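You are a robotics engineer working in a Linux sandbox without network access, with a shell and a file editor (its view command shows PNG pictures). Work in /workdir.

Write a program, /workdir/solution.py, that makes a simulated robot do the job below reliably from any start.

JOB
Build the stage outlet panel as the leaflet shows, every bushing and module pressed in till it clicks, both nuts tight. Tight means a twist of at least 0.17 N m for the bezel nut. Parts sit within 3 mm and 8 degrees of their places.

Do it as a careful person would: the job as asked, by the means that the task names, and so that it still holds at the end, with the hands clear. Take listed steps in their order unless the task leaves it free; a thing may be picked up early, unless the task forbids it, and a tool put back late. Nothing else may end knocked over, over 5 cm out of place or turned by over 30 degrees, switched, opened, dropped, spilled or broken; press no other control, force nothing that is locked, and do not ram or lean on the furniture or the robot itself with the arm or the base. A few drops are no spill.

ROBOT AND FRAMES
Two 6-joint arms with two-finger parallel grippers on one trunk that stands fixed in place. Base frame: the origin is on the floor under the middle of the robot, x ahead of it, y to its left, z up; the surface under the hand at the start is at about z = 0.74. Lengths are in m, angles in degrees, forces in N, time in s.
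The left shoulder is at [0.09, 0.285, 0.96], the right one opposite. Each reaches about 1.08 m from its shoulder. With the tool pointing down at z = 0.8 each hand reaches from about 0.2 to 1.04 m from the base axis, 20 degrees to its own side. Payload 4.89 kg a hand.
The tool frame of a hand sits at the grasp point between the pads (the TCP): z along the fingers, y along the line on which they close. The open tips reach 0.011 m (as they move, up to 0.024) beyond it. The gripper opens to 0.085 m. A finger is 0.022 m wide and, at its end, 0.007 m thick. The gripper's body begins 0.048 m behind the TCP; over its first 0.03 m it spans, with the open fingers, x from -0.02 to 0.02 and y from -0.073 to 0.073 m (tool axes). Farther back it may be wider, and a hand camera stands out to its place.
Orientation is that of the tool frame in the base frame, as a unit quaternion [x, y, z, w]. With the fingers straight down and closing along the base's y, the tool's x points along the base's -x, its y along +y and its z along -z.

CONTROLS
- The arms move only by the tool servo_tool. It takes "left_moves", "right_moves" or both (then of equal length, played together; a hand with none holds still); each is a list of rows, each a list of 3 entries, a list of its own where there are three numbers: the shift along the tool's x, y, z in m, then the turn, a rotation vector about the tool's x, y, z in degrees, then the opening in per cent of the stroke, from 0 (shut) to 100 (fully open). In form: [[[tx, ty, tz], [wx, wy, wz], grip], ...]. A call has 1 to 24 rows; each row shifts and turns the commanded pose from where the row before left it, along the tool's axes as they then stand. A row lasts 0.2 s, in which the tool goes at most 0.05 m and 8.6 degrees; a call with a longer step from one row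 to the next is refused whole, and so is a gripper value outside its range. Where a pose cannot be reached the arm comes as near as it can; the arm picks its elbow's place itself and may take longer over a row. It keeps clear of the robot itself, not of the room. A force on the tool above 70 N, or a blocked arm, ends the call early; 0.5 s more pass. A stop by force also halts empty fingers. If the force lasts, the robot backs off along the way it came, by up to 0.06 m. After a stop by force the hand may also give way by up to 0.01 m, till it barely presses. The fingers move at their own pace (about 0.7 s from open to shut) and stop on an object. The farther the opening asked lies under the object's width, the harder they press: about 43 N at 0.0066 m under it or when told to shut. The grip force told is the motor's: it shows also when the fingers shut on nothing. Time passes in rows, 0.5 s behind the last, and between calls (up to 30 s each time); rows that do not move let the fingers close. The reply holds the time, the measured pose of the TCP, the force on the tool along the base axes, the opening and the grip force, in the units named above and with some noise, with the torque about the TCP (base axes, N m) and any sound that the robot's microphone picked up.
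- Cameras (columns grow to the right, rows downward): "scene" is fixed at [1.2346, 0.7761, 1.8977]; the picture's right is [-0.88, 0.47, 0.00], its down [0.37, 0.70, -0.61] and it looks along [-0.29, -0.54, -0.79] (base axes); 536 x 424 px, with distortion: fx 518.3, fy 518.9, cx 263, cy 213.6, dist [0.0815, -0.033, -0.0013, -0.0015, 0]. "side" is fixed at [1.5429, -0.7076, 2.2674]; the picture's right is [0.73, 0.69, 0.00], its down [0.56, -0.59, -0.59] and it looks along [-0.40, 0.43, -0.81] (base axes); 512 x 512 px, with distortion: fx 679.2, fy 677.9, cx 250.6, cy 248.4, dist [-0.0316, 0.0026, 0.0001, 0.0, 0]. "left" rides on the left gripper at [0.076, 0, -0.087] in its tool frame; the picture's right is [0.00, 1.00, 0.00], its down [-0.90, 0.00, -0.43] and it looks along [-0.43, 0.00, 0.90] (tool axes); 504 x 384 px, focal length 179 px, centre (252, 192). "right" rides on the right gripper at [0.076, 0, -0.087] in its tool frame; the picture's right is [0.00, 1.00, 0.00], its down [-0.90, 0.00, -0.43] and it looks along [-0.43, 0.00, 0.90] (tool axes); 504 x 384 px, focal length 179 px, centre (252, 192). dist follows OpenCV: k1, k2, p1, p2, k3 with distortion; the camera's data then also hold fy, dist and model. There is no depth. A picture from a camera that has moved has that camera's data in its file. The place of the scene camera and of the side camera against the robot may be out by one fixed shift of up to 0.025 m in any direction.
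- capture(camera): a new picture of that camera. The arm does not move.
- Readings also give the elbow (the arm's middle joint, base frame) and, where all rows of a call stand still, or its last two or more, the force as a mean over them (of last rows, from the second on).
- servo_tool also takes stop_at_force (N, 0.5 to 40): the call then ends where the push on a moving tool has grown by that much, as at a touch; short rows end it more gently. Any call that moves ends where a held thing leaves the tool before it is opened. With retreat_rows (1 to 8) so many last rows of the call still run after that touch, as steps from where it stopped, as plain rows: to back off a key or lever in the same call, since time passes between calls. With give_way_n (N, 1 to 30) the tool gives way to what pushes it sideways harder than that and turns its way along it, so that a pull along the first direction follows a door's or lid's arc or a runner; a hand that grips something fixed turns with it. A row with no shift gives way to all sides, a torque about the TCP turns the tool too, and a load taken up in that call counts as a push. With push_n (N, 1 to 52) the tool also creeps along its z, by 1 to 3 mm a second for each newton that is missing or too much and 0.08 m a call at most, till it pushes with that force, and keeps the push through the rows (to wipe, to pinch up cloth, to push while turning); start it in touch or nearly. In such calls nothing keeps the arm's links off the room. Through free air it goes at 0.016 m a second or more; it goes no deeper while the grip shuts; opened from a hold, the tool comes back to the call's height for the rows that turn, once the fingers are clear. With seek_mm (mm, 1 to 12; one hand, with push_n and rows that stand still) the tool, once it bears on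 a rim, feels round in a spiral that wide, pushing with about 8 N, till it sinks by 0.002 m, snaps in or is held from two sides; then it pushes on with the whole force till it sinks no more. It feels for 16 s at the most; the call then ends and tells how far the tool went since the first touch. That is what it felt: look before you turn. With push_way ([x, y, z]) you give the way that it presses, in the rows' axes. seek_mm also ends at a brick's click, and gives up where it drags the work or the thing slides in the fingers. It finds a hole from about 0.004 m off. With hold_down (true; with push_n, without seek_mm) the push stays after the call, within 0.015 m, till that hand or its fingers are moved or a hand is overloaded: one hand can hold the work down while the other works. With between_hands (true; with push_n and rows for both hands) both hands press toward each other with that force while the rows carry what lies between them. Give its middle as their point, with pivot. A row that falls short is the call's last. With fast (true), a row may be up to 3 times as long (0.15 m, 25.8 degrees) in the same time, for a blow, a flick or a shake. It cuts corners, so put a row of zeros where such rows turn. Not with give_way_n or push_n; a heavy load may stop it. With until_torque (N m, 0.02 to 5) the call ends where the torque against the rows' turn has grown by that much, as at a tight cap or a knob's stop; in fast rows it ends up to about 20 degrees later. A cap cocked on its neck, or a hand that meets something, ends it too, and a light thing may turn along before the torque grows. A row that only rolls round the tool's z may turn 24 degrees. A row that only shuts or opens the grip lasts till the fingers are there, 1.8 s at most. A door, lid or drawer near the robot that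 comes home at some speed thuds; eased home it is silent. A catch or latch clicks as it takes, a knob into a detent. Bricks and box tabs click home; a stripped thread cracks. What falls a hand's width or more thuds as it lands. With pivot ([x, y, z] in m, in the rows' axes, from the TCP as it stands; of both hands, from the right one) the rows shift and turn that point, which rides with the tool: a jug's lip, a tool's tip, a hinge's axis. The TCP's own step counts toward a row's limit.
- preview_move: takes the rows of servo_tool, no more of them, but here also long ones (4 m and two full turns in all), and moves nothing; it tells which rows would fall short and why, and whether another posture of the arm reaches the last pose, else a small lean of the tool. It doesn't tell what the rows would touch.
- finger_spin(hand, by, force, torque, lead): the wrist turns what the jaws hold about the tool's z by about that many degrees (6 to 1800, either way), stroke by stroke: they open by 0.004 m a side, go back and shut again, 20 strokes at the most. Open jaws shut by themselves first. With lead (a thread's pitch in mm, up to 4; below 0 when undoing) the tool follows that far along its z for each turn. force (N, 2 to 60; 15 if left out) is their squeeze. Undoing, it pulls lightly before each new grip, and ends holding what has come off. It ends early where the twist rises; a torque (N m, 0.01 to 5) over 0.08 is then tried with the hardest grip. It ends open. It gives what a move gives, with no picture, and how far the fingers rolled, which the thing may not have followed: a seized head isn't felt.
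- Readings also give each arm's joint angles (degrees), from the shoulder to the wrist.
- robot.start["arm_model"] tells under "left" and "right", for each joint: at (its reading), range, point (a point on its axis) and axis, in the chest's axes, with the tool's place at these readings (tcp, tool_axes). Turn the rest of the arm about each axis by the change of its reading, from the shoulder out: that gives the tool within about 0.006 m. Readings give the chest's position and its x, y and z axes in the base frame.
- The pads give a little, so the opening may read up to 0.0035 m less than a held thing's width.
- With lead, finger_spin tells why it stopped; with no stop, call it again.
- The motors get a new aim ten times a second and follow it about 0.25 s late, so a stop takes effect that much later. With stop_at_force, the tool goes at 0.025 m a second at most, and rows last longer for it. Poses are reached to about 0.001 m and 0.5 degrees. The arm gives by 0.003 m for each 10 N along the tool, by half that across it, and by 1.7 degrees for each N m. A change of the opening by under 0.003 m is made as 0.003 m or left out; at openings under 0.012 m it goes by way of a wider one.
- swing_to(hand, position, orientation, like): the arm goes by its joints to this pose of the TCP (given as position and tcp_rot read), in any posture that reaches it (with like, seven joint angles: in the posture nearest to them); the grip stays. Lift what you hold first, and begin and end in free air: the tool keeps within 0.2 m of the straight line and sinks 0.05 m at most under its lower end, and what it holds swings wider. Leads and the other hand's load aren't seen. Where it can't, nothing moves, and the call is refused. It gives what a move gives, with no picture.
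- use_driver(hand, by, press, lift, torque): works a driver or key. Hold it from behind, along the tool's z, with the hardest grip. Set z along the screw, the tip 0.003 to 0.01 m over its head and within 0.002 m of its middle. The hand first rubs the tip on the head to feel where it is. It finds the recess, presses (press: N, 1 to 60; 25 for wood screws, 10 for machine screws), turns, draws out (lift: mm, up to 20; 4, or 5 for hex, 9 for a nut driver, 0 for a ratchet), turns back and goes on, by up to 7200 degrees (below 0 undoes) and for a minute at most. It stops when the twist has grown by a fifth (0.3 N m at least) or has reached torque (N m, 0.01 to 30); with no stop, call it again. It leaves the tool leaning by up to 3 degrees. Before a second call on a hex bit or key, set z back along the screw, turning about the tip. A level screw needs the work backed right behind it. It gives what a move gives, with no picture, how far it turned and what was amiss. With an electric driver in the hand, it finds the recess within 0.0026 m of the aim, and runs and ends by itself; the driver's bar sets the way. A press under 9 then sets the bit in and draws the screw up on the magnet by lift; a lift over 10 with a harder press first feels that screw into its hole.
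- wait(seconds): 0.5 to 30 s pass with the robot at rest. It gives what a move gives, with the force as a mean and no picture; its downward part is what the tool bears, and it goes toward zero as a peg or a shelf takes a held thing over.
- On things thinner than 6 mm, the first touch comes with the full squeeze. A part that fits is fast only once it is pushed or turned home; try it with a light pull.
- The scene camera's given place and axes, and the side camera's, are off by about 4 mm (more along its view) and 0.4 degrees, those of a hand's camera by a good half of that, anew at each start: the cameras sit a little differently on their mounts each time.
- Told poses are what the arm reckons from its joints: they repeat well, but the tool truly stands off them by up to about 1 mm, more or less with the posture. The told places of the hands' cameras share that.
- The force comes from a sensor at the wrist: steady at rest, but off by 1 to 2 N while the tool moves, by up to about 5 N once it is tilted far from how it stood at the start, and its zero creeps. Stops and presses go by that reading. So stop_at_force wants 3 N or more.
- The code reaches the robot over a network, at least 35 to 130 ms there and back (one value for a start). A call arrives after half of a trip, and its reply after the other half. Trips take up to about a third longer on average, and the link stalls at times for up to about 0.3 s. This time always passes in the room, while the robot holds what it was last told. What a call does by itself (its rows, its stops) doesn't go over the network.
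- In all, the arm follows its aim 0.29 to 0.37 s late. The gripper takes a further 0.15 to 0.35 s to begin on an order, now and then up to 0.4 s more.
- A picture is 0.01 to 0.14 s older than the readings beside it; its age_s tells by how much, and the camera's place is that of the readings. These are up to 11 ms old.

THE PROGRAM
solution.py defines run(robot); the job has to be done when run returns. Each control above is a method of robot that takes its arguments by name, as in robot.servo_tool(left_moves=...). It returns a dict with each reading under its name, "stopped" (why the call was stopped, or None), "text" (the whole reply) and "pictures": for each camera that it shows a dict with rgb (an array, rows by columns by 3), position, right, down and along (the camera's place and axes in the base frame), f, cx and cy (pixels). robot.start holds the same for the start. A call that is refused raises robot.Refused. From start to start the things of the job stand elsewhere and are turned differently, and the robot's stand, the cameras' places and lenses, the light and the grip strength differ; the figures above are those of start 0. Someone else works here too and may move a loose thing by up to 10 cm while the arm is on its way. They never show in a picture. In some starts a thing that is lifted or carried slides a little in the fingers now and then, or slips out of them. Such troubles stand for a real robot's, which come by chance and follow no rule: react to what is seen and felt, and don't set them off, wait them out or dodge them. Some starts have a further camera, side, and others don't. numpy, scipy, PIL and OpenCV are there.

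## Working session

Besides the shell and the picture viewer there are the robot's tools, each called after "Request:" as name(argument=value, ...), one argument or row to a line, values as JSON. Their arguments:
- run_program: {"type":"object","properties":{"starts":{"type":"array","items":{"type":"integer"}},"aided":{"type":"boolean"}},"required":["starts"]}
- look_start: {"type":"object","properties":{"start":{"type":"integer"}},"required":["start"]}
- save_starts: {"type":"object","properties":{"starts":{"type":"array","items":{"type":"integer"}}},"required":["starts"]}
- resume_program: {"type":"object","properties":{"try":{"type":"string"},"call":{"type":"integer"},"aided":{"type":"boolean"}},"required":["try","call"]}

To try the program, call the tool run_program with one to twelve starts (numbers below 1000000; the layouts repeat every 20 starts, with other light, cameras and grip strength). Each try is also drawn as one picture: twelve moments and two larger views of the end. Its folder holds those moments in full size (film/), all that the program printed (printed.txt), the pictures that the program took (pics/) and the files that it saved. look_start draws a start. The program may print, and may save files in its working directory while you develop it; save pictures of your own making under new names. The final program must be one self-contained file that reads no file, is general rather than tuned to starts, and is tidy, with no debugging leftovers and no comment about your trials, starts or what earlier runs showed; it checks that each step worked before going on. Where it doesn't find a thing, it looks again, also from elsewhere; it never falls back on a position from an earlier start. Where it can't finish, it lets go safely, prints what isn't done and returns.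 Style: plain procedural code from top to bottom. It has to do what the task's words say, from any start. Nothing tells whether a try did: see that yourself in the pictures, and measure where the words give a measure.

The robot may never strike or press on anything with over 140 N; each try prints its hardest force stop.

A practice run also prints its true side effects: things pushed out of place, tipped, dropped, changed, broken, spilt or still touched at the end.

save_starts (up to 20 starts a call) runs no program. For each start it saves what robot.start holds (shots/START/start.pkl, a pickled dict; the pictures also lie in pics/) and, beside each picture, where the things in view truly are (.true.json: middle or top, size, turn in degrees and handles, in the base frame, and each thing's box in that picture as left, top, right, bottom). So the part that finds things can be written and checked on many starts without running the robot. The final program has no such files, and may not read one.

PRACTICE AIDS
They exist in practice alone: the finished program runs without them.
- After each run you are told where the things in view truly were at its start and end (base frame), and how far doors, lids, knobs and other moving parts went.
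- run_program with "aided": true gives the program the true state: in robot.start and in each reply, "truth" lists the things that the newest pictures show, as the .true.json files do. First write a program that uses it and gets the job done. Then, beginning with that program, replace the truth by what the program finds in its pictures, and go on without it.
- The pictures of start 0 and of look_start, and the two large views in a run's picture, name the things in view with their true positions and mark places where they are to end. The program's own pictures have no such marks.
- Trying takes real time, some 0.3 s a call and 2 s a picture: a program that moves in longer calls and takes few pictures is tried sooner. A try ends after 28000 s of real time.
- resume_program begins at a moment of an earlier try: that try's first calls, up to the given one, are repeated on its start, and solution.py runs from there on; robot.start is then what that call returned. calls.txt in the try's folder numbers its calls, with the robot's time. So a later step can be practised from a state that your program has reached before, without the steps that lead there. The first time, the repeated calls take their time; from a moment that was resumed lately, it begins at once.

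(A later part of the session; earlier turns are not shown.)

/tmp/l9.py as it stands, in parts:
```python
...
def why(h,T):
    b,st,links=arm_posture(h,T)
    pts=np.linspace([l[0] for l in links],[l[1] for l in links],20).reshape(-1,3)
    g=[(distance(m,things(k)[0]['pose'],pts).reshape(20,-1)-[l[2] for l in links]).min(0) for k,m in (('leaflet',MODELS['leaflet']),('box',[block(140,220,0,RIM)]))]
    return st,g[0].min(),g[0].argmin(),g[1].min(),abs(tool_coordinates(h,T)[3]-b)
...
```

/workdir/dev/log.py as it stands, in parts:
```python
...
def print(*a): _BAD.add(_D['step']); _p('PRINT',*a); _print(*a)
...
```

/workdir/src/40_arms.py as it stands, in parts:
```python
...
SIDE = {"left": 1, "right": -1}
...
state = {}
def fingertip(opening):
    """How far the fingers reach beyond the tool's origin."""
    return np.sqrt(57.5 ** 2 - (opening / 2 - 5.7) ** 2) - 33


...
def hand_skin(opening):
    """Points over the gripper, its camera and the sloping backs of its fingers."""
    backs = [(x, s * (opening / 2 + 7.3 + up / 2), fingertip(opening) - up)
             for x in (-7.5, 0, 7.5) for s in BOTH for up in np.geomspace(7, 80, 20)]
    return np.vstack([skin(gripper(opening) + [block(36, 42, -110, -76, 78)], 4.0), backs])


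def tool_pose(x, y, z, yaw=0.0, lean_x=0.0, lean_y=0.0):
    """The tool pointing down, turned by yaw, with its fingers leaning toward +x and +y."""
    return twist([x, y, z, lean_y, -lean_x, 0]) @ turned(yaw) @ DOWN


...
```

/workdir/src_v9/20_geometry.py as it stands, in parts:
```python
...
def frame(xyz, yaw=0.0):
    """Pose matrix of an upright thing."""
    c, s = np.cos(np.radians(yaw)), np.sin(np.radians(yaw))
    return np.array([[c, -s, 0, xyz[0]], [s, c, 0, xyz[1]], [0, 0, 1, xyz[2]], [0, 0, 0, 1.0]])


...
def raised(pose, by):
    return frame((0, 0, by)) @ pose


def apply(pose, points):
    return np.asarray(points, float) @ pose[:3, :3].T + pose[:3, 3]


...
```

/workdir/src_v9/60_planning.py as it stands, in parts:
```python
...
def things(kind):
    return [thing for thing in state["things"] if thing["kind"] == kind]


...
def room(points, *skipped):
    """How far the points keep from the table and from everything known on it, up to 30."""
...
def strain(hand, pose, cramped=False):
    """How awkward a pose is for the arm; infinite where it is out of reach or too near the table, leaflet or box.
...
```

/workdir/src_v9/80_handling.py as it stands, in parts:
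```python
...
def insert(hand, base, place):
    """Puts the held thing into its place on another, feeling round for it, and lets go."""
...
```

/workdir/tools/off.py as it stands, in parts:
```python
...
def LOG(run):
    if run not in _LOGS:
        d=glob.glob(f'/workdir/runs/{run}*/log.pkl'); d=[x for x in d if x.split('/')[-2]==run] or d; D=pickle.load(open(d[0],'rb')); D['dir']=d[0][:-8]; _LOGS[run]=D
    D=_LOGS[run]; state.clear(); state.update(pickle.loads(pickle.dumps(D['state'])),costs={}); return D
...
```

```bash
cd /workdir && cat src/00_head.py src/10_models.py src/20_geometry.py src/40_arms.py
```

```text
"""Builds the stage outlet panel: bushings, barrier strips, faceplates, modules, bezel and nuts.

Lengths are in millimetres and angles in degrees. Poses are 4 x 4 matrices in the base frame.
"""
from itertools import product

import cv2
import numpy as np
from numpy.linalg import inv, norm
from scipy.ndimage import distance_transform_edt, grey_closing, grey_dilation
from scipy.spatial.transform import Rotation


# ------------------------------------------------------------------ shapes
# A model is a list of upright prisms, with z = 0 at the thing's foot. A "solid" has edges to look for and a
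# "plain" one has none; a "hole" goes through the solids; a "mark" is only an outline.

def block(a, b, z0, z1, x=0.0, y=0.0, role="solid"):
    return "block", a, b, z0, z1, x, y, role


def disc(a, z0, z1, x=0.0, y=0.0, role="solid"):
    return "round", a, a, z0, z1, x, y, role


def faceplate(holes):
    lips = [block(3, 54, 0, 6, x, 0, "plain") for x in (-64, 64)]
    return [block(140, 60, 6, 10), block(7.5, 40, 10, 23)] + lips + holes


BOTH = (-1, 1)
FLOOR, RIM, STUD_TOP, FACE = 16.0, 56.0, 78.5, 33.3
MODELS = {
    "box": [block(140, 250, 13, FLOOR, role="plain"), block(140, 250, FLOOR, FLOOR, role="mark"),
            block(140, 190, RIM, RIM, role="mark"), block(132.2, 182.2, RIM, RIM, role="mark")]
    + [disc(21.5, 13, FLOOR, 0, y, "hole") for y in (-62, 0, 62)]
    + [block(4, 190, FLOOR, RIM, 68 * s, 0, "plain") for s in BOTH]
    + [block(140, 4, FLOOR, RIM, 0, 93 * s, "plain") for s in BOTH]
    + [block(6, 3, FLOOR, 48, 63 * s, 31 * t + 3.65 * u) for s in BOTH for t in BOTH for u in BOTH]
    + [disc(13, FLOOR, 59, 0, 110 * s, "plain") for s in BOTH] + [disc(5.7, 59, STUD_TOP, 0, 110 * s) for s in BOTH]
    + [block(30, 288, 0, 13, 50 * s, 0, "plain") for s in BOTH],
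    "bushing": [disc(30, 8, 18), disc(20, 0, 8), disc(14.3, 0, 18, role="hole")],
    "strip": [block(129.5, 3, 0, 39.5)],
    "power plate": faceplate([block(32, 32, 6, 10, 36 * s, 0, "hole") for s in BOTH]),
    "audio plate": faceplate([disc(20.1, 6, 10, 36 * s, 14.5 * t, "hole") for s in BOTH for t in BOTH]),
    "data plate": faceplate([block(22, 18, 6, 10, 36 * s, 0, "hole") for s in BOTH]),
    "power module": [block(37.6, 37.6, 22.8, 32.5), block(30.5, 30.5, 2.5, 22.8), block(26, 26, 0, 2.5, role="plain"),
                     block(9.1, 2.5, FACE, FACE, -4.2, -5.75, "mark"), block(7.2, 2.5, FACE, FACE, -4.2, 5.75, "mark"),
                     disc(5.6, FACE, FACE, 7, 0, "mark")],
    "audio module": [disc(24.3, 22, 32.5), disc(18.2, 2.3, 22), disc(14, 0, 2.3, role="plain"),
                     disc(18.7, FACE, FACE, role="mark")],
    "data module": [block(26.8, 22.7, 22.8, 32.5), block(20.6, 16.6, 2.5, 22.8), block(16, 12, 0, 2.5, role="plain"),
                    block(9, 12.3, FACE, FACE, -1.3, 0, "mark")],
    "bezel": [block(156.5, 250, 0, 10), block(120.4, 178.3, 0, 10, role="hole")]
    + [disc(7.4, 0, 10, 0, 110 * s, "hole") for s in BOTH],
    "nut": [disc(22.2, 6, 15), disc(12, 0, 6, role="plain"), disc(5.7, 0, 15, role="hole")],
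    "leaflet": [block(305, 420, -8, 0, -152.5)],
    "rack": [block(90, 110, 0, 5)] + [block(90, 4.5, 5, 19, 0, 20 * s + 4.8 * t) for s in BOTH for t in BOTH],
}
COUNTS = {"bezel": 1, "strip": 2, "power plate": 1, "audio plate": 1, "data plate": 1, "power module": 2,
          "data module": 2, "nut": 2, "bushing": 3, "audio module": 4}

# How things look from above: the shape, the colour, two heights within it and the yaws to try.
HALF_TURN = np.arange(-90, 90, 4)
LOOKS = {
    "leaflet": ([block(200, 420, 0, 6)], "any", (2, 4), np.arange(-30, 31, 2)),
    "box": (MODELS["box"], "pale", (15,), np.arange(-45, 46, 3)),
    "bezel": (MODELS["bezel"], "grey", (2, 10), np.arange(-90, 90, 2)),
    "strip": (MODELS["strip"], "red", (25, 42), np.arange(-90, 90, 3)),
    "power plate": (MODELS["power plate"], "pale", (7, 10), HALF_TURN),
    "data plate": (MODELS["data plate"], "grey", (7, 10), HALF_TURN),
    "audio plate": (MODELS["audio plate"], "dark", (7, 10), HALF_TURN),
    "power module": (MODELS["power module"], "orange", (24, 32), np.arange(-45, 45, 6)),
    "data module": (MODELS["data module"], "blue", (24, 32), np.arange(-90, 90, 10)),
    "bushing": ([disc(30, 8, 18)], "dark", (9, 18), [0]),
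    "audio module": (MODELS["audio module"], "grey", (24, 32), [0]),
    "nut": ([disc(22, 5, 14)], "brass", (6, 14), [0]),
}
# The marks that tell which way a module faces, and whether they are lighter or darker than the face.
MARKS = {
    "power module": (-1, MODELS["power module"][3:]),
    "data module": (-1, [block(6, 12.3, 0, 40, 0.5), block(3, 5, 0, 40, 4.5)]),
    "audio module": (1, [disc(2.7, 0, 40, x, y) for x, y in ((-1.5, -3.8), (-1.5, 3.8), (3.8, 0))]),
}
# Where the fingers may take an upright thing: x, y, the pads' lowest z, the tool's yaw and the width there.
PLATE_HOLDS = ([(0, 0, 11.5, yaw, 7.5 if yaw % 180 else 40) for yaw in range(0, 360, 90)]
               + [(x, 0, 2, yaw, 60) for x in (-55, 55) for yaw in (0, 180)])
HOLDS = {
    "bushing": [(0, 0, 9.3, 0, 30)],
    "strip": [(0, 0, 22, yaw, 3) for yaw in (0, 180)],
    "power plate": PLATE_HOLDS, "audio plate": PLATE_HOLDS, "data plate": PLATE_HOLDS,
    "power module": [(0, 0, 23.3, yaw, 38) for yaw in range(0, 360, 90)],
    "audio module": [(0, 0, 23.3, yaw, 25) for yaw in range(0, 360, 15)],
    "data module": [(0, 0, 23.3, yaw, 27 if yaw % 180 else 23) for yaw in range(0, 360, 90)],
    "bezel": [(x, 0, 1.5, yaw, 18) for x in (-69, 69) for yaw in (90, 270)],
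    "nut": [(0, 0, 4.5, 0, 22)],
}
# The turns that leave a thing as it was, and those that leave its shape as it was.
ALIKE = {"bushing": range(0, 360, 15), "nut": range(0, 360, 3), "strip": (0, 180)}
SAME_SHAPE = {"bushing": range(0, 360, 10), "nut": range(0, 360, 10), "audio module": range(0, 360, 10),
              "power module": range(0, 360, 90), "data module": (0, 180)}
# The tilts at which a small thing can come to rest after a fall; the first is on its side.
TUMBLES = {"bushing": (90, 58, 180), "nut": (90, 47, 180), "power module": (81, 180), "audio module": (82, 180),
           "data module": (82, 180)}
# How far a thing goes into its place from the first touch.
DEPTHS = {"bushing": 8, "strip": 40, "power plate": 6, "audio plate": 6, "data plate": 6, "power module": 22,
          "audio module": 22, "data module": 22, "bezel": 19, "nut": 3.5}
CLICKING = ("bushing", "power module", "audio module", "data module")
# A nut's way down its stud, the thread's pitch and the torque in N m to tighten it with.
THREAD, PITCH, TORQUE = 6.0, 1.0, 0.26


def is_round(kind):
    return MODELS[kind][0][0] == "round"


def size_of(kind):
    return max(MODELS[kind][0][1:3])


# ------------------------------------------------------------------ geometry

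def frame(xyz, yaw=0.0):
    """Pose matrix of an upright thing."""
    c, s = np.cos(np.radians(yaw)), np.sin(np.radians(yaw))
    return np.array([[c, -s, 0, xyz[0]], [s, c, 0, xyz[1]], [0, 0, 1, xyz[2]], [0, 0, 0, 1.0]])


def twist(step):
    """Pose matrix of a shift and a rotation vector."""
    pose = np.eye(4)
    pose[:3, :3] = cv2.Rodrigues(np.radians(np.array(step[3:6], float)))[0]
    pose[:3, 3] = step[:3]
    return pose


def turned(yaw):
    return frame((0, 0, 0), yaw)


def tilted(pitch, roll=0.0):
    """Pose matrix of a turn about x by the roll and then about y by the pitch."""
    return twist([0, 0, 0, 0, pitch, 0]) @ twist([0, 0, 0, roll, 0, 0])


def raised(pose, by):
    return frame((0, 0, by)) @ pose


def apply(pose, points):
    return np.asarray(points, float) @ pose[:3, :3].T + pose[:3, 3]


def yaw_of(pose):
    return np.degrees(np.arctan2(pose[1, 0], pose[0, 0]))


def tilt_of(pose):
    return np.degrees(np.arccos(np.clip(pose[2, 2], -1, 1)))


def wrap(angle, period=360.0):
    return (angle + period / 2) % period - period / 2


def outline(prism, step):
    """Points round a prism's cross-section, and the tangents there."""
    shape, a, _, _, _, x, y, _ = prism
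    if shape == "round":
        t = np.linspace(0, 2 * np.pi, max(8, int(np.pi * a / step)), endpoint=False)
        return np.c_[x + a / 2 * np.cos(t), y + a / 2 * np.sin(t)], np.c_[-np.sin(t), np.cos(t)]
    points, tangents = [], []
    for p, q in zip(corners(prism), np.roll(corners(prism), -1, axis=0)):
        n = max(1, int(norm(q - p) / step))
        points.append(p + (q - p) * (np.arange(n)[:, None] + 0.5) / n)
        tangents.append(np.tile((q - p) / norm(q - p), (n, 1)))
    return np.vstack(points), np.vstack(tangents)


def corners(prism):
    if prism[0] == "round":
        return outline(prism, prism[1] / 7)[0]
    return np.array([[1, -1], [1, 1], [-1, 1], [-1, -1]]) * prism[1:3] / 2 + prism[5:7]


def skin(model, step):
    """Points over a model's surface, for checking what it would touch."""
    points = []
    for prism in model:
        if prism[7] != "mark":
            ring = outline(prism, step if max(prism[1:3]) < 30 else 2 * step)[0]
            if prism[0] == "block":
                ring = np.vstack([ring, corners(prism)])
            for z in np.linspace(prism[3], prism[4], 2 + min(5, int((prism[4] - prism[3]) / 6))):
                points.append(np.c_[ring, np.full(len(ring), z)])
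    return np.vstack(points)


def core(model):
    """Points well within a model's first prism."""
    ring = corners(model[0])
    return np.c_[0.8 * ring, np.full(len(ring), np.mean(model[0][3:5]))]


def middle_of(model, pose):
    return apply(pose, [0, 0, max(prism[4] for prism in model) / 2])


def crossing(prism, starts, ways, grow):
    """Where rays enter and leave a prism, as fractions of their length."""
    shape, a, b, z0, z1, x, y, _ = prism
    p = starts - [x, y, (z0 + z1) / 2]
    half = np.array([a, b, z1 - z0]) / 2 + grow
    ways = np.where(abs(ways) < 1e-9, 1e-9, ways)
    near, far = (-half * np.sign(ways) - p) / ways, (half * np.sign(ways) - p) / ways
    if shape == "round":
        square = (ways[:, :2] ** 2).sum(1)
        middle = -(p[:, :2] * ways[:, :2]).sum(1) / square
        reach = middle ** 2 - ((p[:, :2] ** 2).sum(1) - half[0] ** 2) / square
        reach = np.sign(reach) * np.sqrt(abs(reach))
        near[:, 0], far[:, 0] = middle - reach, middle + reach
    return np.maximum(near.max(1), 0), np.minimum(far.min(1), 1)


def hidden(model, pose, points, eye, grow=-0.05):
    """Which points a thing hides from the eye."""
    back = inv(pose)
    starts = apply(back, points)
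    ways = apply(back, eye) - starts
    holes = [crossing(p, starts, ways, [-grow, -grow, abs(grow) + 0.1]) for p in model if p[7] == "hole"]
    covered = np.zeros(len(points), bool)
    for prism in model:
        if prism[7] in ("solid", "plain"):
            enter, leave = crossing(prism, starts, ways, grow)
            hit = enter < leave
            for opens, closes in holes:
                hit &= ~((opens <= enter) & (closes >= leave))
            covered |= hit
    return covered


def prism_distance(prism, points):
    shape, a, b, z0, z1, x, y, _ = prism
    p = points - [x, y, (z0 + z1) / 2]
    if shape == "round":
        out = np.c_[np.hypot(p[:, 0], p[:, 1]) - a / 2, abs(p[:, 2]) - (z1 - z0) / 2]
    else:
        out = abs(p) - np.array([a, b, z1 - z0]) / 2
    return norm(np.maximum(out, 0), axis=1) + np.minimum(out.max(1), 0)


def distance(model, pose, points):
    """Signed distance of points from a thing."""
    local = apply(inv(pose), points)
    gap = np.min([prism_distance(p, local) for p in model if p[7] in ("solid", "plain")], axis=0)
    for p in model:
        if p[7] == "hole":
            gap = np.maximum(gap, -prism_distance(p[:3] + (p[3] - 10, p[4] + 10) + p[5:], local))
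    return gap


# ------------------------------------------------------------------ arms

SIDE = {"left": 1, "right": -1}
OTHER = {"left": "right", "right": "left"}
DOWN = np.diag([-1.0, 1, -1, 1])
CAMERA = np.array([76.0, 0, -87])
state = {}


def fingertip(opening):
    """How far the fingers reach beyond the tool's origin."""
    return np.sqrt(57.5 ** 2 - (opening / 2 - 5.7) ** 2) - 33


def gripper(opening):
    tip = fingertip(opening)
    return ([disc(75, -200, -65)] + [block(22, 7.5, tip - 38, tip, 0, s * (opening / 2 + 3.75)) for s in BOTH]
            + [block(15, 3, tip - 38, tip - 6.5, 0, s * (opening / 2 + 9)) for s in BOTH]
            + [block(39, 31, -65, tip - 38, 0, s * (opening / 2 + 16)) for s in BOTH])


def hand_skin(opening):
    """Points over the gripper, its camera and the sloping backs of its fingers."""
    backs = [(x, s * (opening / 2 + 7.3 + up / 2), fingertip(opening) - up)
             for x in (-7.5, 0, 7.5) for s in BOTH for up in np.geomspace(7, 80, 20)]
    return np.vstack([skin(gripper(opening) + [block(36, 42, -110, -76, 78)], 4.0), backs])


def tool_pose(x, y, z, yaw=0.0, lean_x=0.0, lean_y=0.0):
    """The tool pointing down, turned by yaw, with its fingers leaning toward +x and +y."""
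    return twist([x, y, z, lean_y, -lean_x, 0]) @ turned(yaw) @ DOWN


def rest_pose(hand):
    return tool_pose(700, 450 * SIDE[hand], 1060)


def aimed_at(point, away, yaw, lean_x, lean_y):
    """A pose of the tool from which its camera looks at a point."""
    return tool_pose(*point, yaw, lean_x, lean_y) @ frame((away / 8, 0, -away) - CAMERA)


def arm_posture(hand, pose):
    """The bearing of the arm's plane, how far the arm is stretched, and its links as (end, end, radius)."""
    side = SIDE[hand]
    shoulder = np.array([60, 420 * side, 960.0])
    wrist = pose[:3, 3] - 242 * pose[:3, 2]
    way = wrist - shoulder
    bearing = np.arctan2(way[1], way[0]) + side * np.arcsin(134 / max(134, norm(way[:2])))
    ahead = np.array([np.cos(bearing), np.sin(bearing), 0])
    across = np.array([-ahead[1], ahead[0], 0])
    link = np.cross(pose[:3, 2], across)
    inward = -side * across
    cuff = wrist - 134 * inward - 100 * link / norm(link)
    out, up = (cuff - shoulder) @ ahead, cuff[2] - shoulder[2]
    stretch = np.hypot(out, up)
    rise = np.arctan2(up, out) + np.arccos(min(1, (425 ** 2 + stretch ** 2 - 392 ** 2) / (2 * 425 * stretch)))
    elbow = shoulder + 425 * (ahead * np.cos(rise) + [0, 0, np.sin(rise)])
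    links = [(shoulder + 138 * inward, elbow + 138 * inward, 55), (elbow, cuff, 64), (cuff, cuff + 134 * inward, 67),
             (cuff + 134 * inward, wrist, 67)]
    # The elbow's housing is a drum that juts out inward.
    staves = [elbow + 38 * (ahead * np.cos(angle) - [0, 0, np.sin(angle)]) for angle in np.linspace(0, np.pi, 7)]
    return np.degrees(bearing), stretch, links + [(stave, stave + 192 * inward, 30) for stave in staves]


def tool_coordinates(hand, pose):
    """The arguments of tool_pose, with the yaw counted the way that the wrist can turn."""
    axis = pose[:3, 2]
    lean = axis[:2] / (norm(axis[:2]) + 1e-9) * np.degrees(np.arctan2(norm(axis[:2]), -axis[2]))
    yaw = yaw_of(twist([0, 0, 0, -lean[1], lean[0], 0]) @ pose @ DOWN)
    bearing = arm_posture(hand, pose)[0]
    return np.array([*pose[:3, 3], bearing + wrap(yaw - bearing), *lean])


def between(hand, start, end, step, turn):
    """Poses along the straight way from start to end."""
    a, b = tool_coordinates(hand, start), tool_coordinates(hand, end)
    count = int(max(norm((b - a)[:3]) / step, (abs(b[3] - a[3]) + norm((b - a)[4:])) / turn)) + 1
    return [tool_pose(*q) for q in np.linspace(a, b, count + 1)]


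def note(reply):
    state["readings"].update(reply)
    if state["pressed"] and any(sound in str(reply.get("heard")) for sound in ("snap", "click")):
        state["pressed"]["clicked"] = state["pressed"]["kind"] in CLICKING
    if "leant on" in reply["text"]:
        print("An arm has brushed against something.")
    return reply


def tool(hand):
    """The measured pose of the tool."""
    pose = frame(np.array(state["readings"][hand + "_position"]) * 1000)
    pose[:3, :3] = Rotation.from_quat(state["readings"][hand + "_tcp_rot"]).as_matrix()
    return pose


def opening_of(hand):
    return state["readings"][hand + "_opening"] * 1000


def force_on(hand):
    return np.array(state["readings"][hand + "_ft_force"])


def move(hand, *poses, opening=None, step=40.0, turn=8.0, still=0, **options):
    """Takes the tool through the poses. Tells whether something stopped it."""
    if opening is not None:
        state["grip"][hand] = float(np.clip(opening / 0.85, 0, 100))
    way = [state["aim"][hand]]
    for pose in poses:
        way += between(hand, way[-1], pose, step, turn)[1:]
    way += [way[-1]] * (still if poses else max(still, 1))
    steps = [inv(a) @ b for a, b in zip(way, way[1:])]
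    rows = [[(s[:3, 3] / 1000).tolist(), Rotation.from_matrix(s[:3, :3]).as_rotvec(degrees=True).tolist(),
             state["grip"][hand]] for s in steps]
    for first in range(0, len(rows), 24):
        reply = note(state["robot"].servo_tool(**{hand + "_moves": rows[first:first + 24]}, **options))
        if reply["stopped"] or "out of reach" in reply["text"]:
            state["aim"][hand] = tool(hand)
            if state["held"] and "left the tool" in reply["text"]:
                lose()
            return True
    state["aim"][hand] = way[-1]
    return False


def lose():
    """Notes where the held thing has slipped out, and breaks off the step."""
    thing, state["held"] = state["held"], None
    thing["pose"], thing["astray"] = tool(state["active"]) @ thing["in hand"], True
    raise RuntimeError("the %s slipped out of the fingers" % thing["kind"])


def settle(hand):
    """In free air: draws the reckoned aim toward where the tool has come to rest."""
    aim, now = tool_coordinates(hand, state["aim"][hand]), tool_coordinates(hand, tool(hand))
    state["aim"][hand] = tool_pose(*(aim + (1.0 if norm(now - aim) > 3 else 0.4) * (now - aim)))


def look(hand):
    """Takes a picture with a hand's camera."""
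    picture = note(state["robot"].capture(camera=hand))["pictures"][hand]
    told = frame(np.array(picture["position"]) * 1000)
    told[:3, :3] = np.c_[picture["right"], picture["down"], picture["along"]]
    centre = picture["cx"], picture["cy"]
    return make_view(hand, picture["rgb"], told, picture["f"], centre, tool(hand), opening_of(hand))


def make_view(hand, rgb, told, f, centre, at, opening):
    smooth = cv2.GaussianBlur(rgb.astype(np.float32), (0, 0), 0.6)
    return {"hand": hand, "rgb": rgb, "told": told, "pose": told @ state["mount"][hand], "f": f, "tool": at,
            "centre": np.array(centre) - 0.5, "covers": [(gripper(opening), at)], "opening": opening,
            "slope": [cv2.Scharr(smooth, -1, 1, 0) / 32, cv2.Scharr(smooth, -1, 0, 1) / 32]}
```

```bash
cd /workdir && awk '{print}' runs/037_start50/calls.txt | wc -l; head -3 runs/037_start50/calls.txt; grep -n -E " (3[6-9][0-9]|4[0-9][0-9]|5[0-4][0-9])\.[0-9]" runs/037_start50/calls.txt | cut -c1-150 | tail -50; ls runs/037_start50/pics | wc -l
```

```text
602
1 2.4 s servo_tool
2 2.5 s capture
3 5.1 s servo_tool
189:189 386.2 s servo_tool
190:190 386.4 s capture
191:191 390.0 s servo_tool
192:192 390.1 s capture
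193:193 395.1 s servo_tool
194:194 396.9 s servo_tool
195:195 398.7 s servo_tool
196:196 398.8 s capture
197:197 405.8 s servo_tool
198:198 406.8 s servo_tool
199:199 412.8 s servo_tool
200:200 413.9 s servo_tool
201:201 417.6 s servo_tool
202:202 419.9 s servo_tool
203:203 421.7 s servo_tool
204:204 423.5 s servo_tool
205:205 425.5 s servo_tool
206:206 429.2 s servo_tool
207:207 429.3 s capture
208:208 434.4 s servo_tool
209:209 434.6 s capture
210:210 438.9 s servo_tool
211:211 439.0 s capture
212:212 442.8 s servo_tool
213:213 442.9 s capture
214:214 445.4 s servo_tool
215:215 445.6 s capture
216:216 449.7 s servo_tool
217:217 449.8 s capture
218:218 474.6 s servo_tool
219:219 474.7 s capture
220:220 477.3 s servo_tool
221:221 477.5 s capture
222:222 479.4 s servo_tool
223:223 483.2 s servo_tool
224:224 483.4 s capture
225:225 488.5 s servo_tool
226:226 488.6 s capture
227:227 493.0 s servo_tool
228:228 493.1 s capture
229:229 498.7 s servo_tool
230:230 498.8 s capture
231:231 504.5 s servo_tool
232:232 505.6 s servo_tool
233:233 505.7 s capture
234:234 511.4 s servo_tool
235:235 514.4 s servo_tool
236:236 514.5 s capture
237:237 544.0 s servo_tool
238:238 549.9 s servo_tool
424
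```

```bash
cd /workdir && cat src/70_looking.py; ls /tmp/l*.py; cat /tmp/l10.py; cat tools/off.py
```

```text
# ------------------------------------------------------------------ looking

def look_from(hand, x, y, z, yaw=0, lean_x=0, lean_y=0):
    """A picture from near a pose given as for the left hand; the right hand takes its mirror image."""
    side = SIDE[hand]
    for aside in range(0, 200, 15):
        pose = tool_pose(x, side * (y + aside), z + aside / 3, side * yaw, lean_x, side * lean_y)
        if strain(hand, pose) < 3.5 and room(apply(pose, hand_skin(85))) > 20:
            break
    travel(hand, pose, 85)
    return look(hand)


def look_round(point, away):
    """Up to three pictures of a point from different sides."""
    options, heights, points = {hand: [] for hand in SIDE}, skyline(30), hand_skin(85)
    for yaw, lean_x, lean_y in product((0, 70, -70, 140, -140), (-20, 0, 20, 40), (-28, 0, 28)):
        for extra in (0, 15, 30, 45, 70):
            pose = aimed_at(point, away + extra, yaw, lean_x, lean_y)
            if height_over(heights, apply(pose, points)) > 0:
                screened = any(hidden(MODELS[t["kind"]], t["pose"], [point], apply(pose, CAMERA))[0]
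                               for t in things("box") + things("leaflet"))
                for hand in SIDE:
                    if strain(hand, pose) < 4 and strain(hand, raised(pose, 60)) < np.inf:
                        options[hand].append((strain(hand, pose) / 8 + abs(yaw) / 800 + extra / 300 + screened, pose))
                break
    hand, views = max(SIDE, key=lambda name: len(options[name])), []

    def merit(option):
        return min([norm(option[1][:3, 2] - view["tool"][:3, 2]) for view in views] or [-option[1][2, 2]]) - option[0]

    while options[hand] and len(views) < 3:
        options[hand].sort(key=merit)
        pose = options[hand].pop()[1]
        if way_to(hand, pose, 85):
            travel(hand, pose, 85)
            views.append(look(hand))
    return views


def survey():
    """Finds the leaflet and the box, calibrates both cameras on the box and lists the parts."""
    state["things"], views = things("leaflet"), []
    for hand in SIDE:
        move(hand, raised(tool(hand), max(0, 1100 - tool(hand)[2, 3])), tool_pose(740, 330 * SIDE[hand], 1100), still=2)
        views.append(look(hand))
    foot = candidates(views, "leaflet", (560, 0, state["table"]), (130, 250), 1)[0][1]
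    state["things"], views = [{"kind": "leaflet", "pose": foot @ twist([100, 0, 5, 0, 60, 0])}], []
    for hand in ("right", "left"):
        round_box = [look_from(hand, 820, 80, 960)]
        box = candidates(round_box, "box", (850, 0, state["table"]), (150, 200), 1)[0][1]
        state["things"] = things("leaflet") + [{"kind": "box", "pose": box}]
        x, y, z = box[0, 3], SIDE[hand] * box[1, 3], box[2, 3] + 140
        for place in ((x - 15, y + 90, z, 90), (x + 5, y + 50, z, 0, 12), (x - 15, y + 20, z, -90, 0, -25),
                      (x - 65, y + 40, z, -150), (x - 15, y + 20, z, -150, 25, -10)):
            round_box.append(look_from(hand, *place))
        state["box"][hand] = things("box")[0]["pose"] = calibrate(hand, round_box, box)
        views += round_box[:3] + [look_from(hand, *place) for place in (
            (960, 300, 920, 0, 12), (830, 330, 930), (690, 330, 930), (760, 120, 930))]
    if norm(state["box"]["left"][:3, 3] - state["box"]["right"][:3, 3]) > 5:
        raise RuntimeError("the two cameras disagree on the box")
    state["table"] = np.mean([box[2, 3] for box in state["box"].values()])
    for kind, count in COUNTS.items():
        for score, pose in candidates(views, kind, (850, 0, state["table"]), (330, 560), count + 12):
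            if score > 0.35 and len(things(kind)) < count and is_vacant(kind, pose):
                pose = raised(pose, 5.5 * (kind == "strip"))
                near = sorted(views, key=lambda view: norm(view["pose"][:3, 3] - pose[:3, 3]))[:4]
                state["things"].append({"kind": kind, "pose": fit(near, MODELS[kind], pose, (3, 3, 0, 0, 0, 3))[0]})
    if things("strip"):
        middle = np.mean([strip["pose"][:2, 3] for strip in things("strip")], axis=0)
        pose = frame((*middle, state["table"]), yaw_of(things("strip")[0]["pose"]))
        state["things"].append({"kind": "rack", "pose": pose})
    for kind, count in COUNTS.items():
        for _ in range(count - len(things(kind))):
            state["things"].append({"kind": kind, "pose": raised(state["box"]["left"], -100), "astray": True})
    return True


def watch(view):
    """Marks the loose things that should be in plain sight but are gone."""
    for thing in loose():
        points = apply(thing["pose"], skin(MODELS[thing["kind"]][:1], 6.0))
        near = norm(points.mean(0) - view["pose"][:3, 3]) < 300
        if near and not thing.get("faint") and in_sight(view, points, around(thing)).mean() > 0.9:
            alone = singled_out(view, thing)
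            clear = sample(alone["told apart"], project(view, points)).mean() > 0.6
            if clear and likeness([alone], thing["kind"], thing["pose"]) < 0.1:
                thing["astray"] = True


def sightings(views, thing, spot, reach):
    """Rough poses near a spot where views agree on a thing's colour and something bears it, the likeliest first."""
    kind, heights, found = thing["kind"], skyline(0, thing, *things("leaflet")), []
    model, _, levels, _ = LOOKS[kind]
    cut = skin(model[:1], 6.0) * [1, 1, 0] + [0, 0, np.mean(levels)]
    leaflet = MODELS["leaflet"], things("leaflet")[0]["pose"]
    for level in (-32, -18, 0, 16, 34, 50, 66) if views else ():
        for score, pose in candidates(views, kind, (*spot, state["table"] + level), (reach, reach), 8):
            points = apply(pose, cut)
            over = points[:, 2] - heights[cells_of(points)]
            seen = sum(in_sight(view, points, [leaflet]).mean() for view in views)
            on_table = (abs(pose[:2, 3] - (820, 0)) < (330, 660)).all()
            if score > 0.15 and over.min() < 36 and over.max() > 0 and seen > len(views) / 2 and on_table:
                found.append((score, pose))
    return [pose for _, pose in sorted(found, key=lambda option: -option[0])]


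def levelled(thing, pose):
    """A pose that has been found, set right where the thing lies level."""
    kind, model = thing["kind"], MODELS[thing["kind"]]
    if kind == "strip" and pose[2, 2] < 0:
        pose = pose @ twist([0, 0, model[0][4], 180, 0, 0])
    turn = turned(yaw_of(pose)) @ tilted(0, 90 * np.sign(pose[2, 1]) * lies_flat(kind, pose))
    level = frame(middle_of(model, pose) - middle_of(model, turn)) @ turn
    return level if abs(apply(level - pose, skin(model, 8.0))).max() < 1.8 else pose


def search(thing):
    """Looks for a thing that is not where it was: first round there and on the box, then all over the table."""
    kind, model, last = thing["kind"], MODELS[thing["kind"]], thing["pose"]
    spots, tried = sorted(product((700, 980), range(-440, 441, 220)), key=lambda spot: norm(spot - last[:2, 3])), []
    tiles = product((-35, 35), (-105, -35, 35, 105)) if kind in TUMBLES else product([0], (-65, 0, 65))
    on_box = [things("box")[0]["pose"] @ frame((x, y, FLOOR)) for x, y in tiles]
    on_box.sort(key=lambda pose: norm(pose[:3, 3] - last[:3, 3]))
    heights = skyline(0, thing, *things("leaflet"))

    def views_of(spot, away):
        views = look_round(np.array([*spot, heights[cells_of(np.array([spot]))][0] + 12]), away)
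        for view in views:
            watch(view)
        return [singled_out(view, thing) for view in views]

    for spot in [last[:2, 3]] + spots:
        wide, seeds = views_of(spot, 250), []
        for seed in sightings(wide, thing, spot, 170):
            if all(norm(seed[:2, 3] - other[:2, 3]) > 30 for other in tried + seeds):
                seeds.append(seed)
        seeds, on_box = seeds[:2] + on_box, []
        for seed in seeds:
            tried.append(seed)
            close = views_of(seed[:2, 3], 115 + size_of(kind) / 2) or wide
            if close:
                thing["pose"] = (sightings(close, thing, seed[:2, 3], 30) + [seed])[-1 if kind in TUMBLES else 0]
                score, pose = recognise(close, thing, thing["pose"], last)
                # An audio module hardly stands out from its plate.
                if score > (0.7 if kind == "audio module" else 0.8):
                    pose = levelled(thing, pose)
                    if kind not in TUMBLES and pose[:3, 0] @ last[:3, 0] < 0:
                        pose = pose @ turned(180)
                    if kind in MARKS and not has_tumbled(kind, pose):
                        pose = read_face(close, kind, pose)
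                    # A thing that turns up where it was doubted is just hard to make out.
                    faint = norm(middle_of(model, pose) - middle_of(model, last)) < 2
                    thing.update(pose=pose, astray=False, faint=faint)
                    return
                thing["pose"] = last
    thing["astray"] = False


def locate(thing, views):
    """Brings a thing's pose up to date, and breaks off the step if it is not where it was expected."""
    kind, model = thing["kind"], MODELS[thing["kind"]]
    plain = is_round(kind) and not has_tumbled(kind, thing["pose"])
    leans = kind == "strip" and not lies_flat(kind, thing["pose"])
    pose, share = fit(views, model, thing["pose"], (2, 2, 0.3, 2 * leans, 0, 0 if plain else 3), around(thing))
    if share < (0.35 if thing.get("faint") else 0.62) or norm(pose[:3, 3] - thing["pose"][:3, 3]) > 5:
        thing["astray"] = True
        raise RuntimeError("the %s is not where it was" % kind)
    thing["pose"] = pose


def examine(hand, thing):
    """A picture of a thing that is about to be taken. Breaks off the step if it or another part has been moved."""
    view = look(hand)
    locate(thing, [view])
    watch(view)
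    if any(part.get("astray") for part in loose()):
        raise RuntimeError("a part has been moved")
    return view


def side_view(hand, thing):
    """A picture from the idle hand of what is held over the box. The box ties the two arms' reckonings together."""
    idle = OTHER[hand]
    move(idle, aimed_at(thing["pose"][:3, 3], 260, 0, 5, 50 * SIDE[hand]), opening=40, still=2)
    view = look(idle)
    stand_back(idle)
    covers = [(gripper(opening_of(hand)), tool(hand))]
    box = fit([view], MODELS["box"], state["box"][idle], (1, 1, 0.5, 0, 0, 0.2), covers + around(things("box")[0]))[0]
    view["pose"] = state["box"][hand] @ inv(box) @ view["pose"]
    view["covers"] += covers
    return view


def check_hold(hand, needed=0.45):
    """Measures how the held thing sits in the fingers, and gives the picture."""
    thing, view = state["held"], look(hand)
    if opening_of(hand) < state["grip"][hand] * 0.85 + 1.2:
        lose()
    model, before = MODELS[thing["kind"]], view["tool"] @ thing["in hand"]
    thing["pose"], views, turns = before, [view], not is_round(thing["kind"])
    # A hand's own camera sees a strip only edge-on.
    if thing["kind"] == "strip" and thing is state["pressed"]:
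        views.append(side_view(hand, thing))
    pose, share = fit(views, model, before, (0.7, 0.7, 0.15, 0.7, 0.7, 1.5 * turns), around(thing))
    shift = norm(middle_of(model, pose) - middle_of(model, before))
    by_edges = thing["kind"] == "strip" and thing["width"] > 5
    if (share < 0.75 or shift > 1) and not by_edges:
        tips, merit = view["tool"] @ frame((0, 0, fingertip(view["opening"]))), share + 0.08 - 0.06 * shift
        for drop, x, pitch in product((0.5, 4, 7, 10), (0, -3, 3), (0,) if thing["kind"] in TUMBLES else (0, -6, 6)):
            guess = raised(tips @ twist([x, 0, 0, 0, pitch, 0]) @ inv(tips) @ before, -drop)
            slid, agreed = fit(views, model, guess, (1, 0.5, 2, 1, 2, 1 if turns else 0.1), around(thing), tips)
            aside, tilt = (middle_of(model, slid) - middle_of(model, before))[:2], tilt_of(inv(before) @ slid)
            worth = agreed - 0.04 * norm(aside) - 0.02 * min(tilt, 4)
            if worth > merit:
                pose, share, merit = slid, agreed, worth
    if share < needed:
        raise RuntimeError("the %s sits askew in the fingers" % thing["kind"])
    if share > 0.45:
        thing["pose"], thing["in hand"] = pose, inv(view["tool"]) @ pose
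    view["covers"].append((model, thing["pose"]))
    return view


/tmp/l.py
/tmp/l10.py
/tmp/l11.py
/tmp/l12.py
/tmp/l13.py
/tmp/l14.py
/tmp/l15.py
/tmp/l2.py
/tmp/l3.py
/tmp/l4.py
/tmp/l5.py
/tmp/l6.py
/tmp/l7.py
/tmp/l8.py
/tmp/l9.py
exec(open('/tmp/l9.py').read().split('for run,')[0])
def pull(h,at,op,sh): print('  pull',h,tool_coordinates(h,at),op,sh,np.array(why(h,at)),np.array(why(h,frame(sh)@at))); t['pose']=frame(sh)@t['pose']
for run,step,kind,x in (('024_start28',6,'data plate',1005),('024_start30',6,'data plate',1009),('024_start22',18,'nut',1078),('024_start22',19,'nut',1078)):
    D=LOG(run); state.update(pickle.loads(D['snaps'][step][1])); t=min(things(kind),key=lambda t:abs(t['pose'][0,3]-x))
    print(run,t['pose'][:3,3],yaw_of(t['pose']),[(o['kind'],o['pose'][:2,3].round(),round(yaw_of(o['pose']))) for o in all_but(t) if norm((o['pose']-t['pose'])[:2,3])<200]); t0=time.time()
    for _ in range(3):
      print("  ",[s[:2].round() for s in plan_drag(t)[:8]]); state["costs"]={}; t0=time.time()
      try: drag(t)
      except RuntimeError as e: print(e); break
      print(time.time()-t0); c,l=plan(t,things('box')[0]['pose']@frame((0,62,50) if kind!='nut' else (0,-110,76))); print('   then',c['cost'],l)
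      if c["cost"]<99: break
import os; os.environ['OMP_NUM_THREADS']=os.environ['OPENBLAS_NUM_THREADS']='1'
import sys,glob,json,pickle,itertools,time; sys.path.insert(0,'/workdir/tools')
for f in sorted(glob.glob('/workdir/src/*.py')): exec(compile(open(f).read(),f,'exec'))
from mont import mont
np.set_printoptions(precision=2,suppress=True,linewidth=170,legacy='1.25')
NAMES={'cable bushing':'bushing','barrier strip':'strip','power faceplate':'power plate','audio faceplate':'audio plate','data faceplate':'data plate','panel bezel':'bezel','bezel nut':'nut'}
def true_things(truth):
    out=[]
    for t in truth or []:
        k=NAMES.get(t['name'],t['name']); c=np.array(t['centre'])*1000
        out.append((k,frame((c[0],c[1],t['foot_top_z'][0]*1000),t['yaw']-(0 if k=='strip' else 90))))
    return out
def survey_views(run,s):
    state.clear(); state.update(mount={h:np.eye(4) for h in SIDE},things=[],table=740.0); state['table colour']={}
    raw=pickle.load(open(f'/workdir/runs/{run:03d}_start{s}/views.pkl','rb'))
    vs=[make_view(r['hand'],r['rgb'],r['told'],r['f'],(252,192),r['tool'],r['opening']) for r in raw]
    tt={}
    for r in raw:
        for k,p in true_things(r['truth']): tt[(k,*p[:2,3])]=(k,p)
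    return vs,list(tt.values())
def draw(view,model,pose,size=400,pad=8,others=()):
    p,t=visible_edges(view,model,pose,others,2.0); px=project(view,apply(pose,p))
    if len(px)==0: return np.zeros((size,size,3),np.uint8)
    c=(px.min(0)+px.max(0))/2; k=size/((px.max(0)-px.min(0)).max()+2*pad)
    M=np.array([[k,0,size/2-k*c[0]],[0,k,size/2-k*c[1]]])
    im=cv2.warpAffine(view['rgb'][:,:,::-1],M,(size,size),flags=cv2.INTER_CUBIC)
    for q in (px-c)*k+size/2: cv2.circle(im,(int(round(q[0])),int(round(q[1]))),1,(255,0,255),-1)
    return im
_LOGS={}
def LOG(run):
    if run not in _LOGS:
        d=glob.glob(f'/workdir/runs/{run}*/log.pkl'); d=[x for x in d if x.split('/')[-2]==run] or d; D=pickle.load(open(d[0],'rb')); D['dir']=d[0][:-8]; _LOGS[run]=D
    D=_LOGS[run]; state.clear(); state.update(pickle.loads(pickle.dumps(D['state'])),costs={}); return D
def VIEW(run,n):
    D=LOG(run); r=[v for v in D['views'] if v['n']==n][0]
    k=[v['n'] for v in D['views']].index(n)
    fs=[f for f in sorted(glob.glob(D['dir']+'/pics/*.png'),key=lambda f:int(f.split('/')[-1].split('_')[0]))][-len(D['views']):]
    rgb=cv2.imread(fs[k])[:,:,::-1].copy() if len(fs)==len(D['views']) else cv2.imdecode(pickle.load(open(D['dir']+'/img.pkl','rb'))[n],1)
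    v=make_view(r['hand'],rgb,r['told'],r['f'],(252,192),r['tool'],r['opening'])
    v['n']=n; v['things']=r['things']; v['truth']=r['truth']; v['held']=r['held']; state['things']=[dict(t) for t in r['things']]
    state['held']=r['held'] and [t for t in state['things'] if (t['pose']==r['held']['pose']).all()][0]
    return v
def crop(view,point,half=40,size=400,gain=1.0):
    c=project(view,np.array([point]))[0]; k=size/(2*half)
    im=cv2.warpAffine(view['rgb'][:,:,::-1],np.array([[k,0,size/2-k*c[0]],[0,k,size/2-k*c[1]]]),(size,size),flags=cv2.INTER_CUBIC)
    return np.clip(im*gain,0,255).astype('u1')
def shape_fit(make,p0,items,iters=6,cal=False,sp=(5,5,0.01,0,0,5),prior=0.3):
    """items: [views,T]"""
    p=np.array(p0,float); items=[[v,T] for v,T in items]
    for it in range(iters):
        A=[];B=[];Q=[]
        for item in items:
            if cal:
                state['mount'][item[0][0]['hand']]=np.eye(4); MODELS['box']=make(p)
                if it in (0,2,4): item[1]=calibrate(item[0][0]['hand'],item[0],item[1])
            else: item[1],q=fit(item[0],make(p),item[1],sp); Q.append(q)
        for vs,T in items:
            JJ=[];PP=[];bb=[]
            for v in vs:
                pts,tan=visible_edges(v,make(p),T)
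                if len(pts)<8: continue
                found,nor,w=match_edges(v,T,pts,tan,3 if it<3 and not cal else 2)
                res=lambda v,T,P:((project(v,apply(T,P))-found)*nor).sum(1)
                base=res(v,T,pts); m0=make(p)
                def edge_d(pr):
                    side=abs(prism_distance(pr[:3]+(-999,999)+pr[5:],pts))
                    return np.where(side<1e-6,abs(prism_distance(pr,pts)),9+side)+9*(pr[7]=='plain')
                own=np.argmin([edge_d(pr) for pr in m0],0); J=[]
                for i in range(len(p)):
                    m1=make(p+0.01*np.eye(len(p))[i]); P=pts.copy()
                    for j,(a,b) in enumerate(zip(m0,m1)):
                        s=own==j
                        P[s,0]=(P[s,0]-a[5])*b[1]/a[1]+b[5];P[s,1]=(P[s,1]-a[6])*b[2]/a[2]+b[6]
                        P[s,2]=(P[s,2]-a[3])*((b[4]-b[3])/(a[4]-a[3]) if a[4]>a[3] else 1)+b[3]
                    J.append((res(v,T,P)-base)/0.01)
                Jp=[(res(v,T@twist(0.01*np.eye(6)[i]),pts)-base)/0.01 for i in ((0,1,2,5) if cal else [i for i in range(6) if sp[i]>0.1])]
                if cal: Jp+=[(res({**v,'pose':v['pose']@twist(0.01*np.eye(6)[i])},T,pts)-base)/0.01 for i in range(6)]
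                ww=np.sqrt(w/(1+(base/(1.0 if it<3 else 0.6))**2))[:,None]
                JJ.append(np.array(J).T*ww);PP.append(np.array(Jp).T*ww);bb.append(base*ww[:,0])
            J=np.vstack(JJ);Jp=np.vstack(PP);b=np.concatenate(bb); pi=np.linalg.pinv(Jp,1e-4)
            A.append(J-Jp@(pi@J));B.append(b-Jp@(pi@b))
        A=np.vstack(A);B=np.concatenate(B)
        p-=np.linalg.solve(A.T@A+np.eye(len(p))*prior,A.T@B)
    print(p,'q',np.round(Q,2)); return p,items
```

```bash
cd /workdir && cat tools/mont.py; python3 - <<'E'
import glob,cv2,sys
sys.path.insert(0,'tools')
from mont import mont
calls=[l.split() for l in open('runs/037_start50/calls.txt')]
caps=[int(c[0]) for c in calls if c[3]=='capture']
fs=sorted(glob.glob('runs/037_start50/pics/*.png'),key=lambda f:int(f.split('/')[-1].split('_')[0]))
print(len(caps),len(fs),fs[:6])
fs=fs[-len(caps):]
sel=[f for c,f in zip(caps,fs) if c in (207,213,219,221,224,230)]
import numpy as np
ims=[cv2.imread(f) for f in sel]
cv2.imwrite('/tmp/a.png',np.vstack([np.hstack(ims[:3]),np.hstack(ims[3:])]))
E
cat /tmp/l9.py | head -20
```

```text
import cv2, numpy as np, sys
def mont(files, out, cols=4, scale=1.0, crop=None, labels=None):
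    ims=[]
    for i,f in enumerate(files):
        im=cv2.imread(f) if isinstance(f,str) else f
        if im is None: im=np.zeros((100,100,3),np.uint8)
        if crop: im=im[crop[1]:crop[3],crop[0]:crop[2]]
        im=cv2.resize(im,None,fx=scale,fy=scale,interpolation=cv2.INTER_CUBIC if scale>1 else cv2.INTER_AREA)
        im=np.ascontiguousarray(im)
        cv2.putText(im,str(labels[i] if labels else i),(3,14),0,0.5,(0,255,255),1)
        ims.append(im)
    h=max(i.shape[0] for i in ims); w=max(i.shape[1] for i in ims)
    rows=(len(ims)+cols-1)//cols
    M=np.zeros((rows*h,min(cols,len(ims))*w,3),np.uint8)
    for i,im in enumerate(ims):
        M[(i//cols)*h:(i//cols)*h+im.shape[0],(i%cols)*w:(i%cols)*w+im.shape[1]]=im
    cv2.imwrite(out,M)
if __name__=='__main__':
    mont(sys.argv[4:],sys.argv[1],int(sys.argv[2]),float(sys.argv[3]))
208 212 ['runs/037_start50/pics/000_scene.png', 'runs/037_start50/pics/000_left.png', 'runs/037_start50/pics/000_right.png', 'runs/037_start50/pics/000_side.png', 'runs/037_start50/pics/002_left.png', 'runs/037_start50/pics/005_right.png']
exec(open('/workdir/tools/off.py').read())
def why(h,T):
    b,st,links=arm_posture(h,T)
    pts=np.linspace([l[0] for l in links],[l[1] for l in links],20).reshape(-1,3)
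    g=[(distance(m,things(k)[0]['pose'],pts).reshape(20,-1)-[l[2] for l in links]).min(0) for k,m in (('leaflet',MODELS['leaflet']),('box',[block(140,220,0,RIM)]))]
    return st,g[0].min(),g[0].argmin(),g[1].min(),abs(tool_coordinates(h,T)[3]-b)
for run,step,kind,x in (('024_start28',6,'data plate',1005),('024_start30',6,'data plate',1009),('030_start42',18,'nut',1078)):
    D=LOG(run); state.update(pickle.loads(D['snaps'][step][1])); t=min(things(kind),key=lambda t:abs(t['pose'][0,3]-x))
    print(run,t['pose'][:3,3],yaw_of(t['pose']),things('leaflet')[0]['pose'][:3,3]); o=[]
    for g,w in holds(kind,t['pose']):
        for turn in ALIKE.get(kind,[0]):
            at=t['pose']@turned(turn)@g
            for h in SIDE:
                y=why(h,at); y2=why(h,raised(at,93))
                if y[0]<815 and y[4]<165: o.append((-min(y[1],y2[1]),h,w,tool_coordinates(h,at),np.array(y),np.array(y2[:2]),at))
    for a in sorted(o,key=lambda a:a[0])[:7]: print('  ',*a[1:-1],round(room(apply(raised(a[-1],3),hand_skin(a[2]+5)),t),1))
```

View /tmp/a.png

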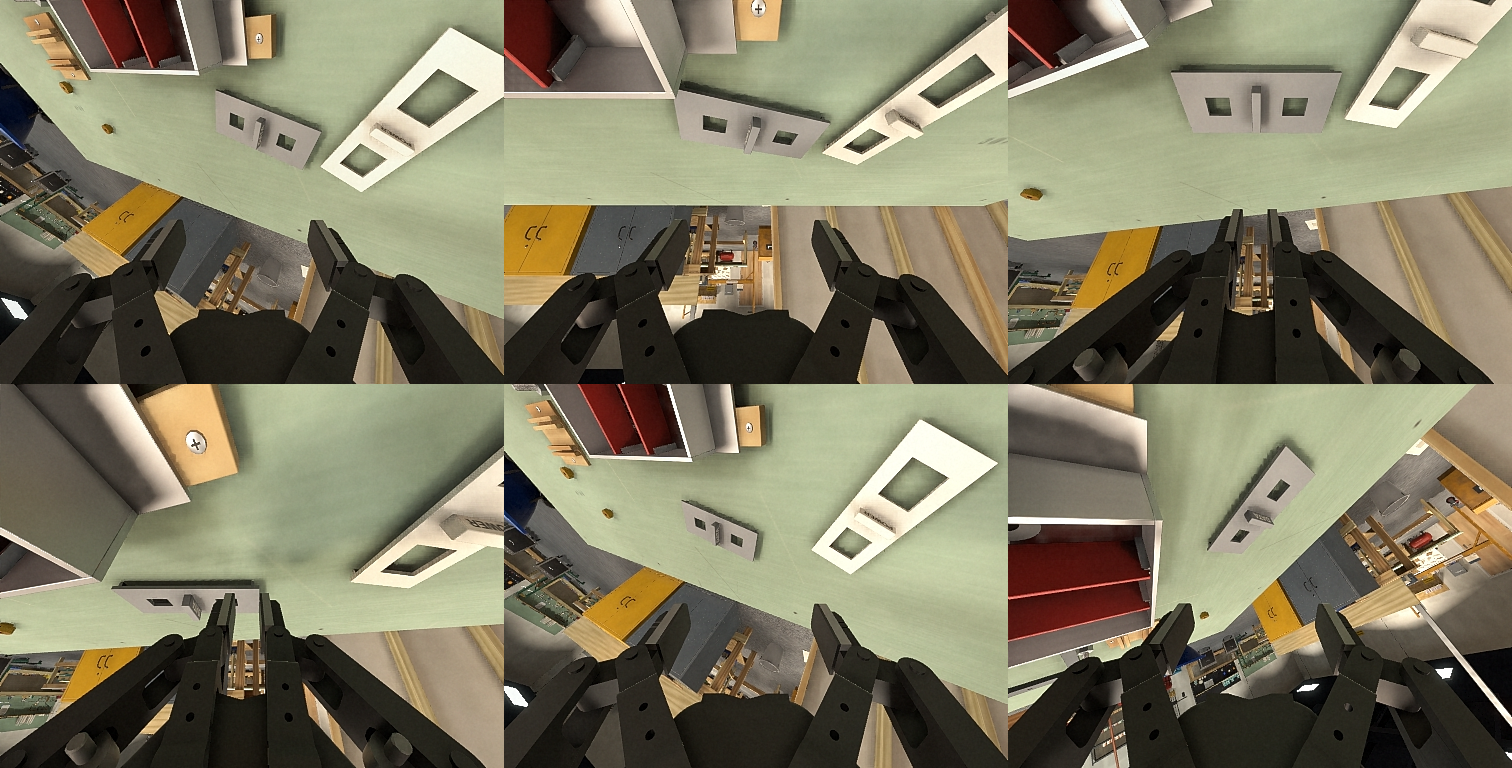

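```bash
cd /workdir && cat > /tmp/m1.py <<'E'
exec(open('/tmp/l9.py').read().split('for run,')[0])
D=LOG('034_start10'); print(sorted(D['snaps'])); state.update(pickle.loads(D['snaps'][6][1])); t=things('data plate')[0]
t['pose']=frame((1047,61,state['table']),76)
print(things('leaflet')[0]['pose'][:3,3],things('box')[0]['pose'][:3,3])
for name,pt,op in (('tab',(0,0,14),50),('near edge',(0,24,10),0),('corner',(-62,24,10),0),('corner+',(62,24,10),0),('end+',(55,0,10),0),('end-',(-55,0,10),0)):
    P=apply(t['pose'],pt); o=[]
    for hand,yaw,pitch in product(SIDE,range(0,360,10),range(-70,71,5)):
        at=frame(P,yaw)@tool_pose(0,0,0,0,pitch)@frame((-11*np.sign(pitch),0,-fingertip(op)))
        c=strain(hand,at,True)
        if c<np.inf: o.append((c+abs(pitch)/5,hand,yaw,pitch,np.array(why(hand,at)),round(strain(hand,raised(at,20),True)),round(room(apply(at,hand_skin(op)),t),1)))
    print(name,P,len(o))
    for a in sorted(o,key=lambda a:a[0])[:3]: print('   ',*a)
E
sed -i 's/round(strain(hand,raised(at,20),True))/strain(hand,raised(at,20),True)/' /tmp/m1.py; python3 /tmp/m1.py
```

```text
Traceback (most recent call last):
  File "/tmp/m1.py", line 2, in <module>
    D=LOG('034_start10'); print(sorted(D['snaps'])); state.update(pickle.loads(D['snaps'][6][1])); t=things('data plate')[0]
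                                ~~~~~~^^^^^^^^^^^^
TypeError: '<' not supported between instances of 'str' and 'int'
```

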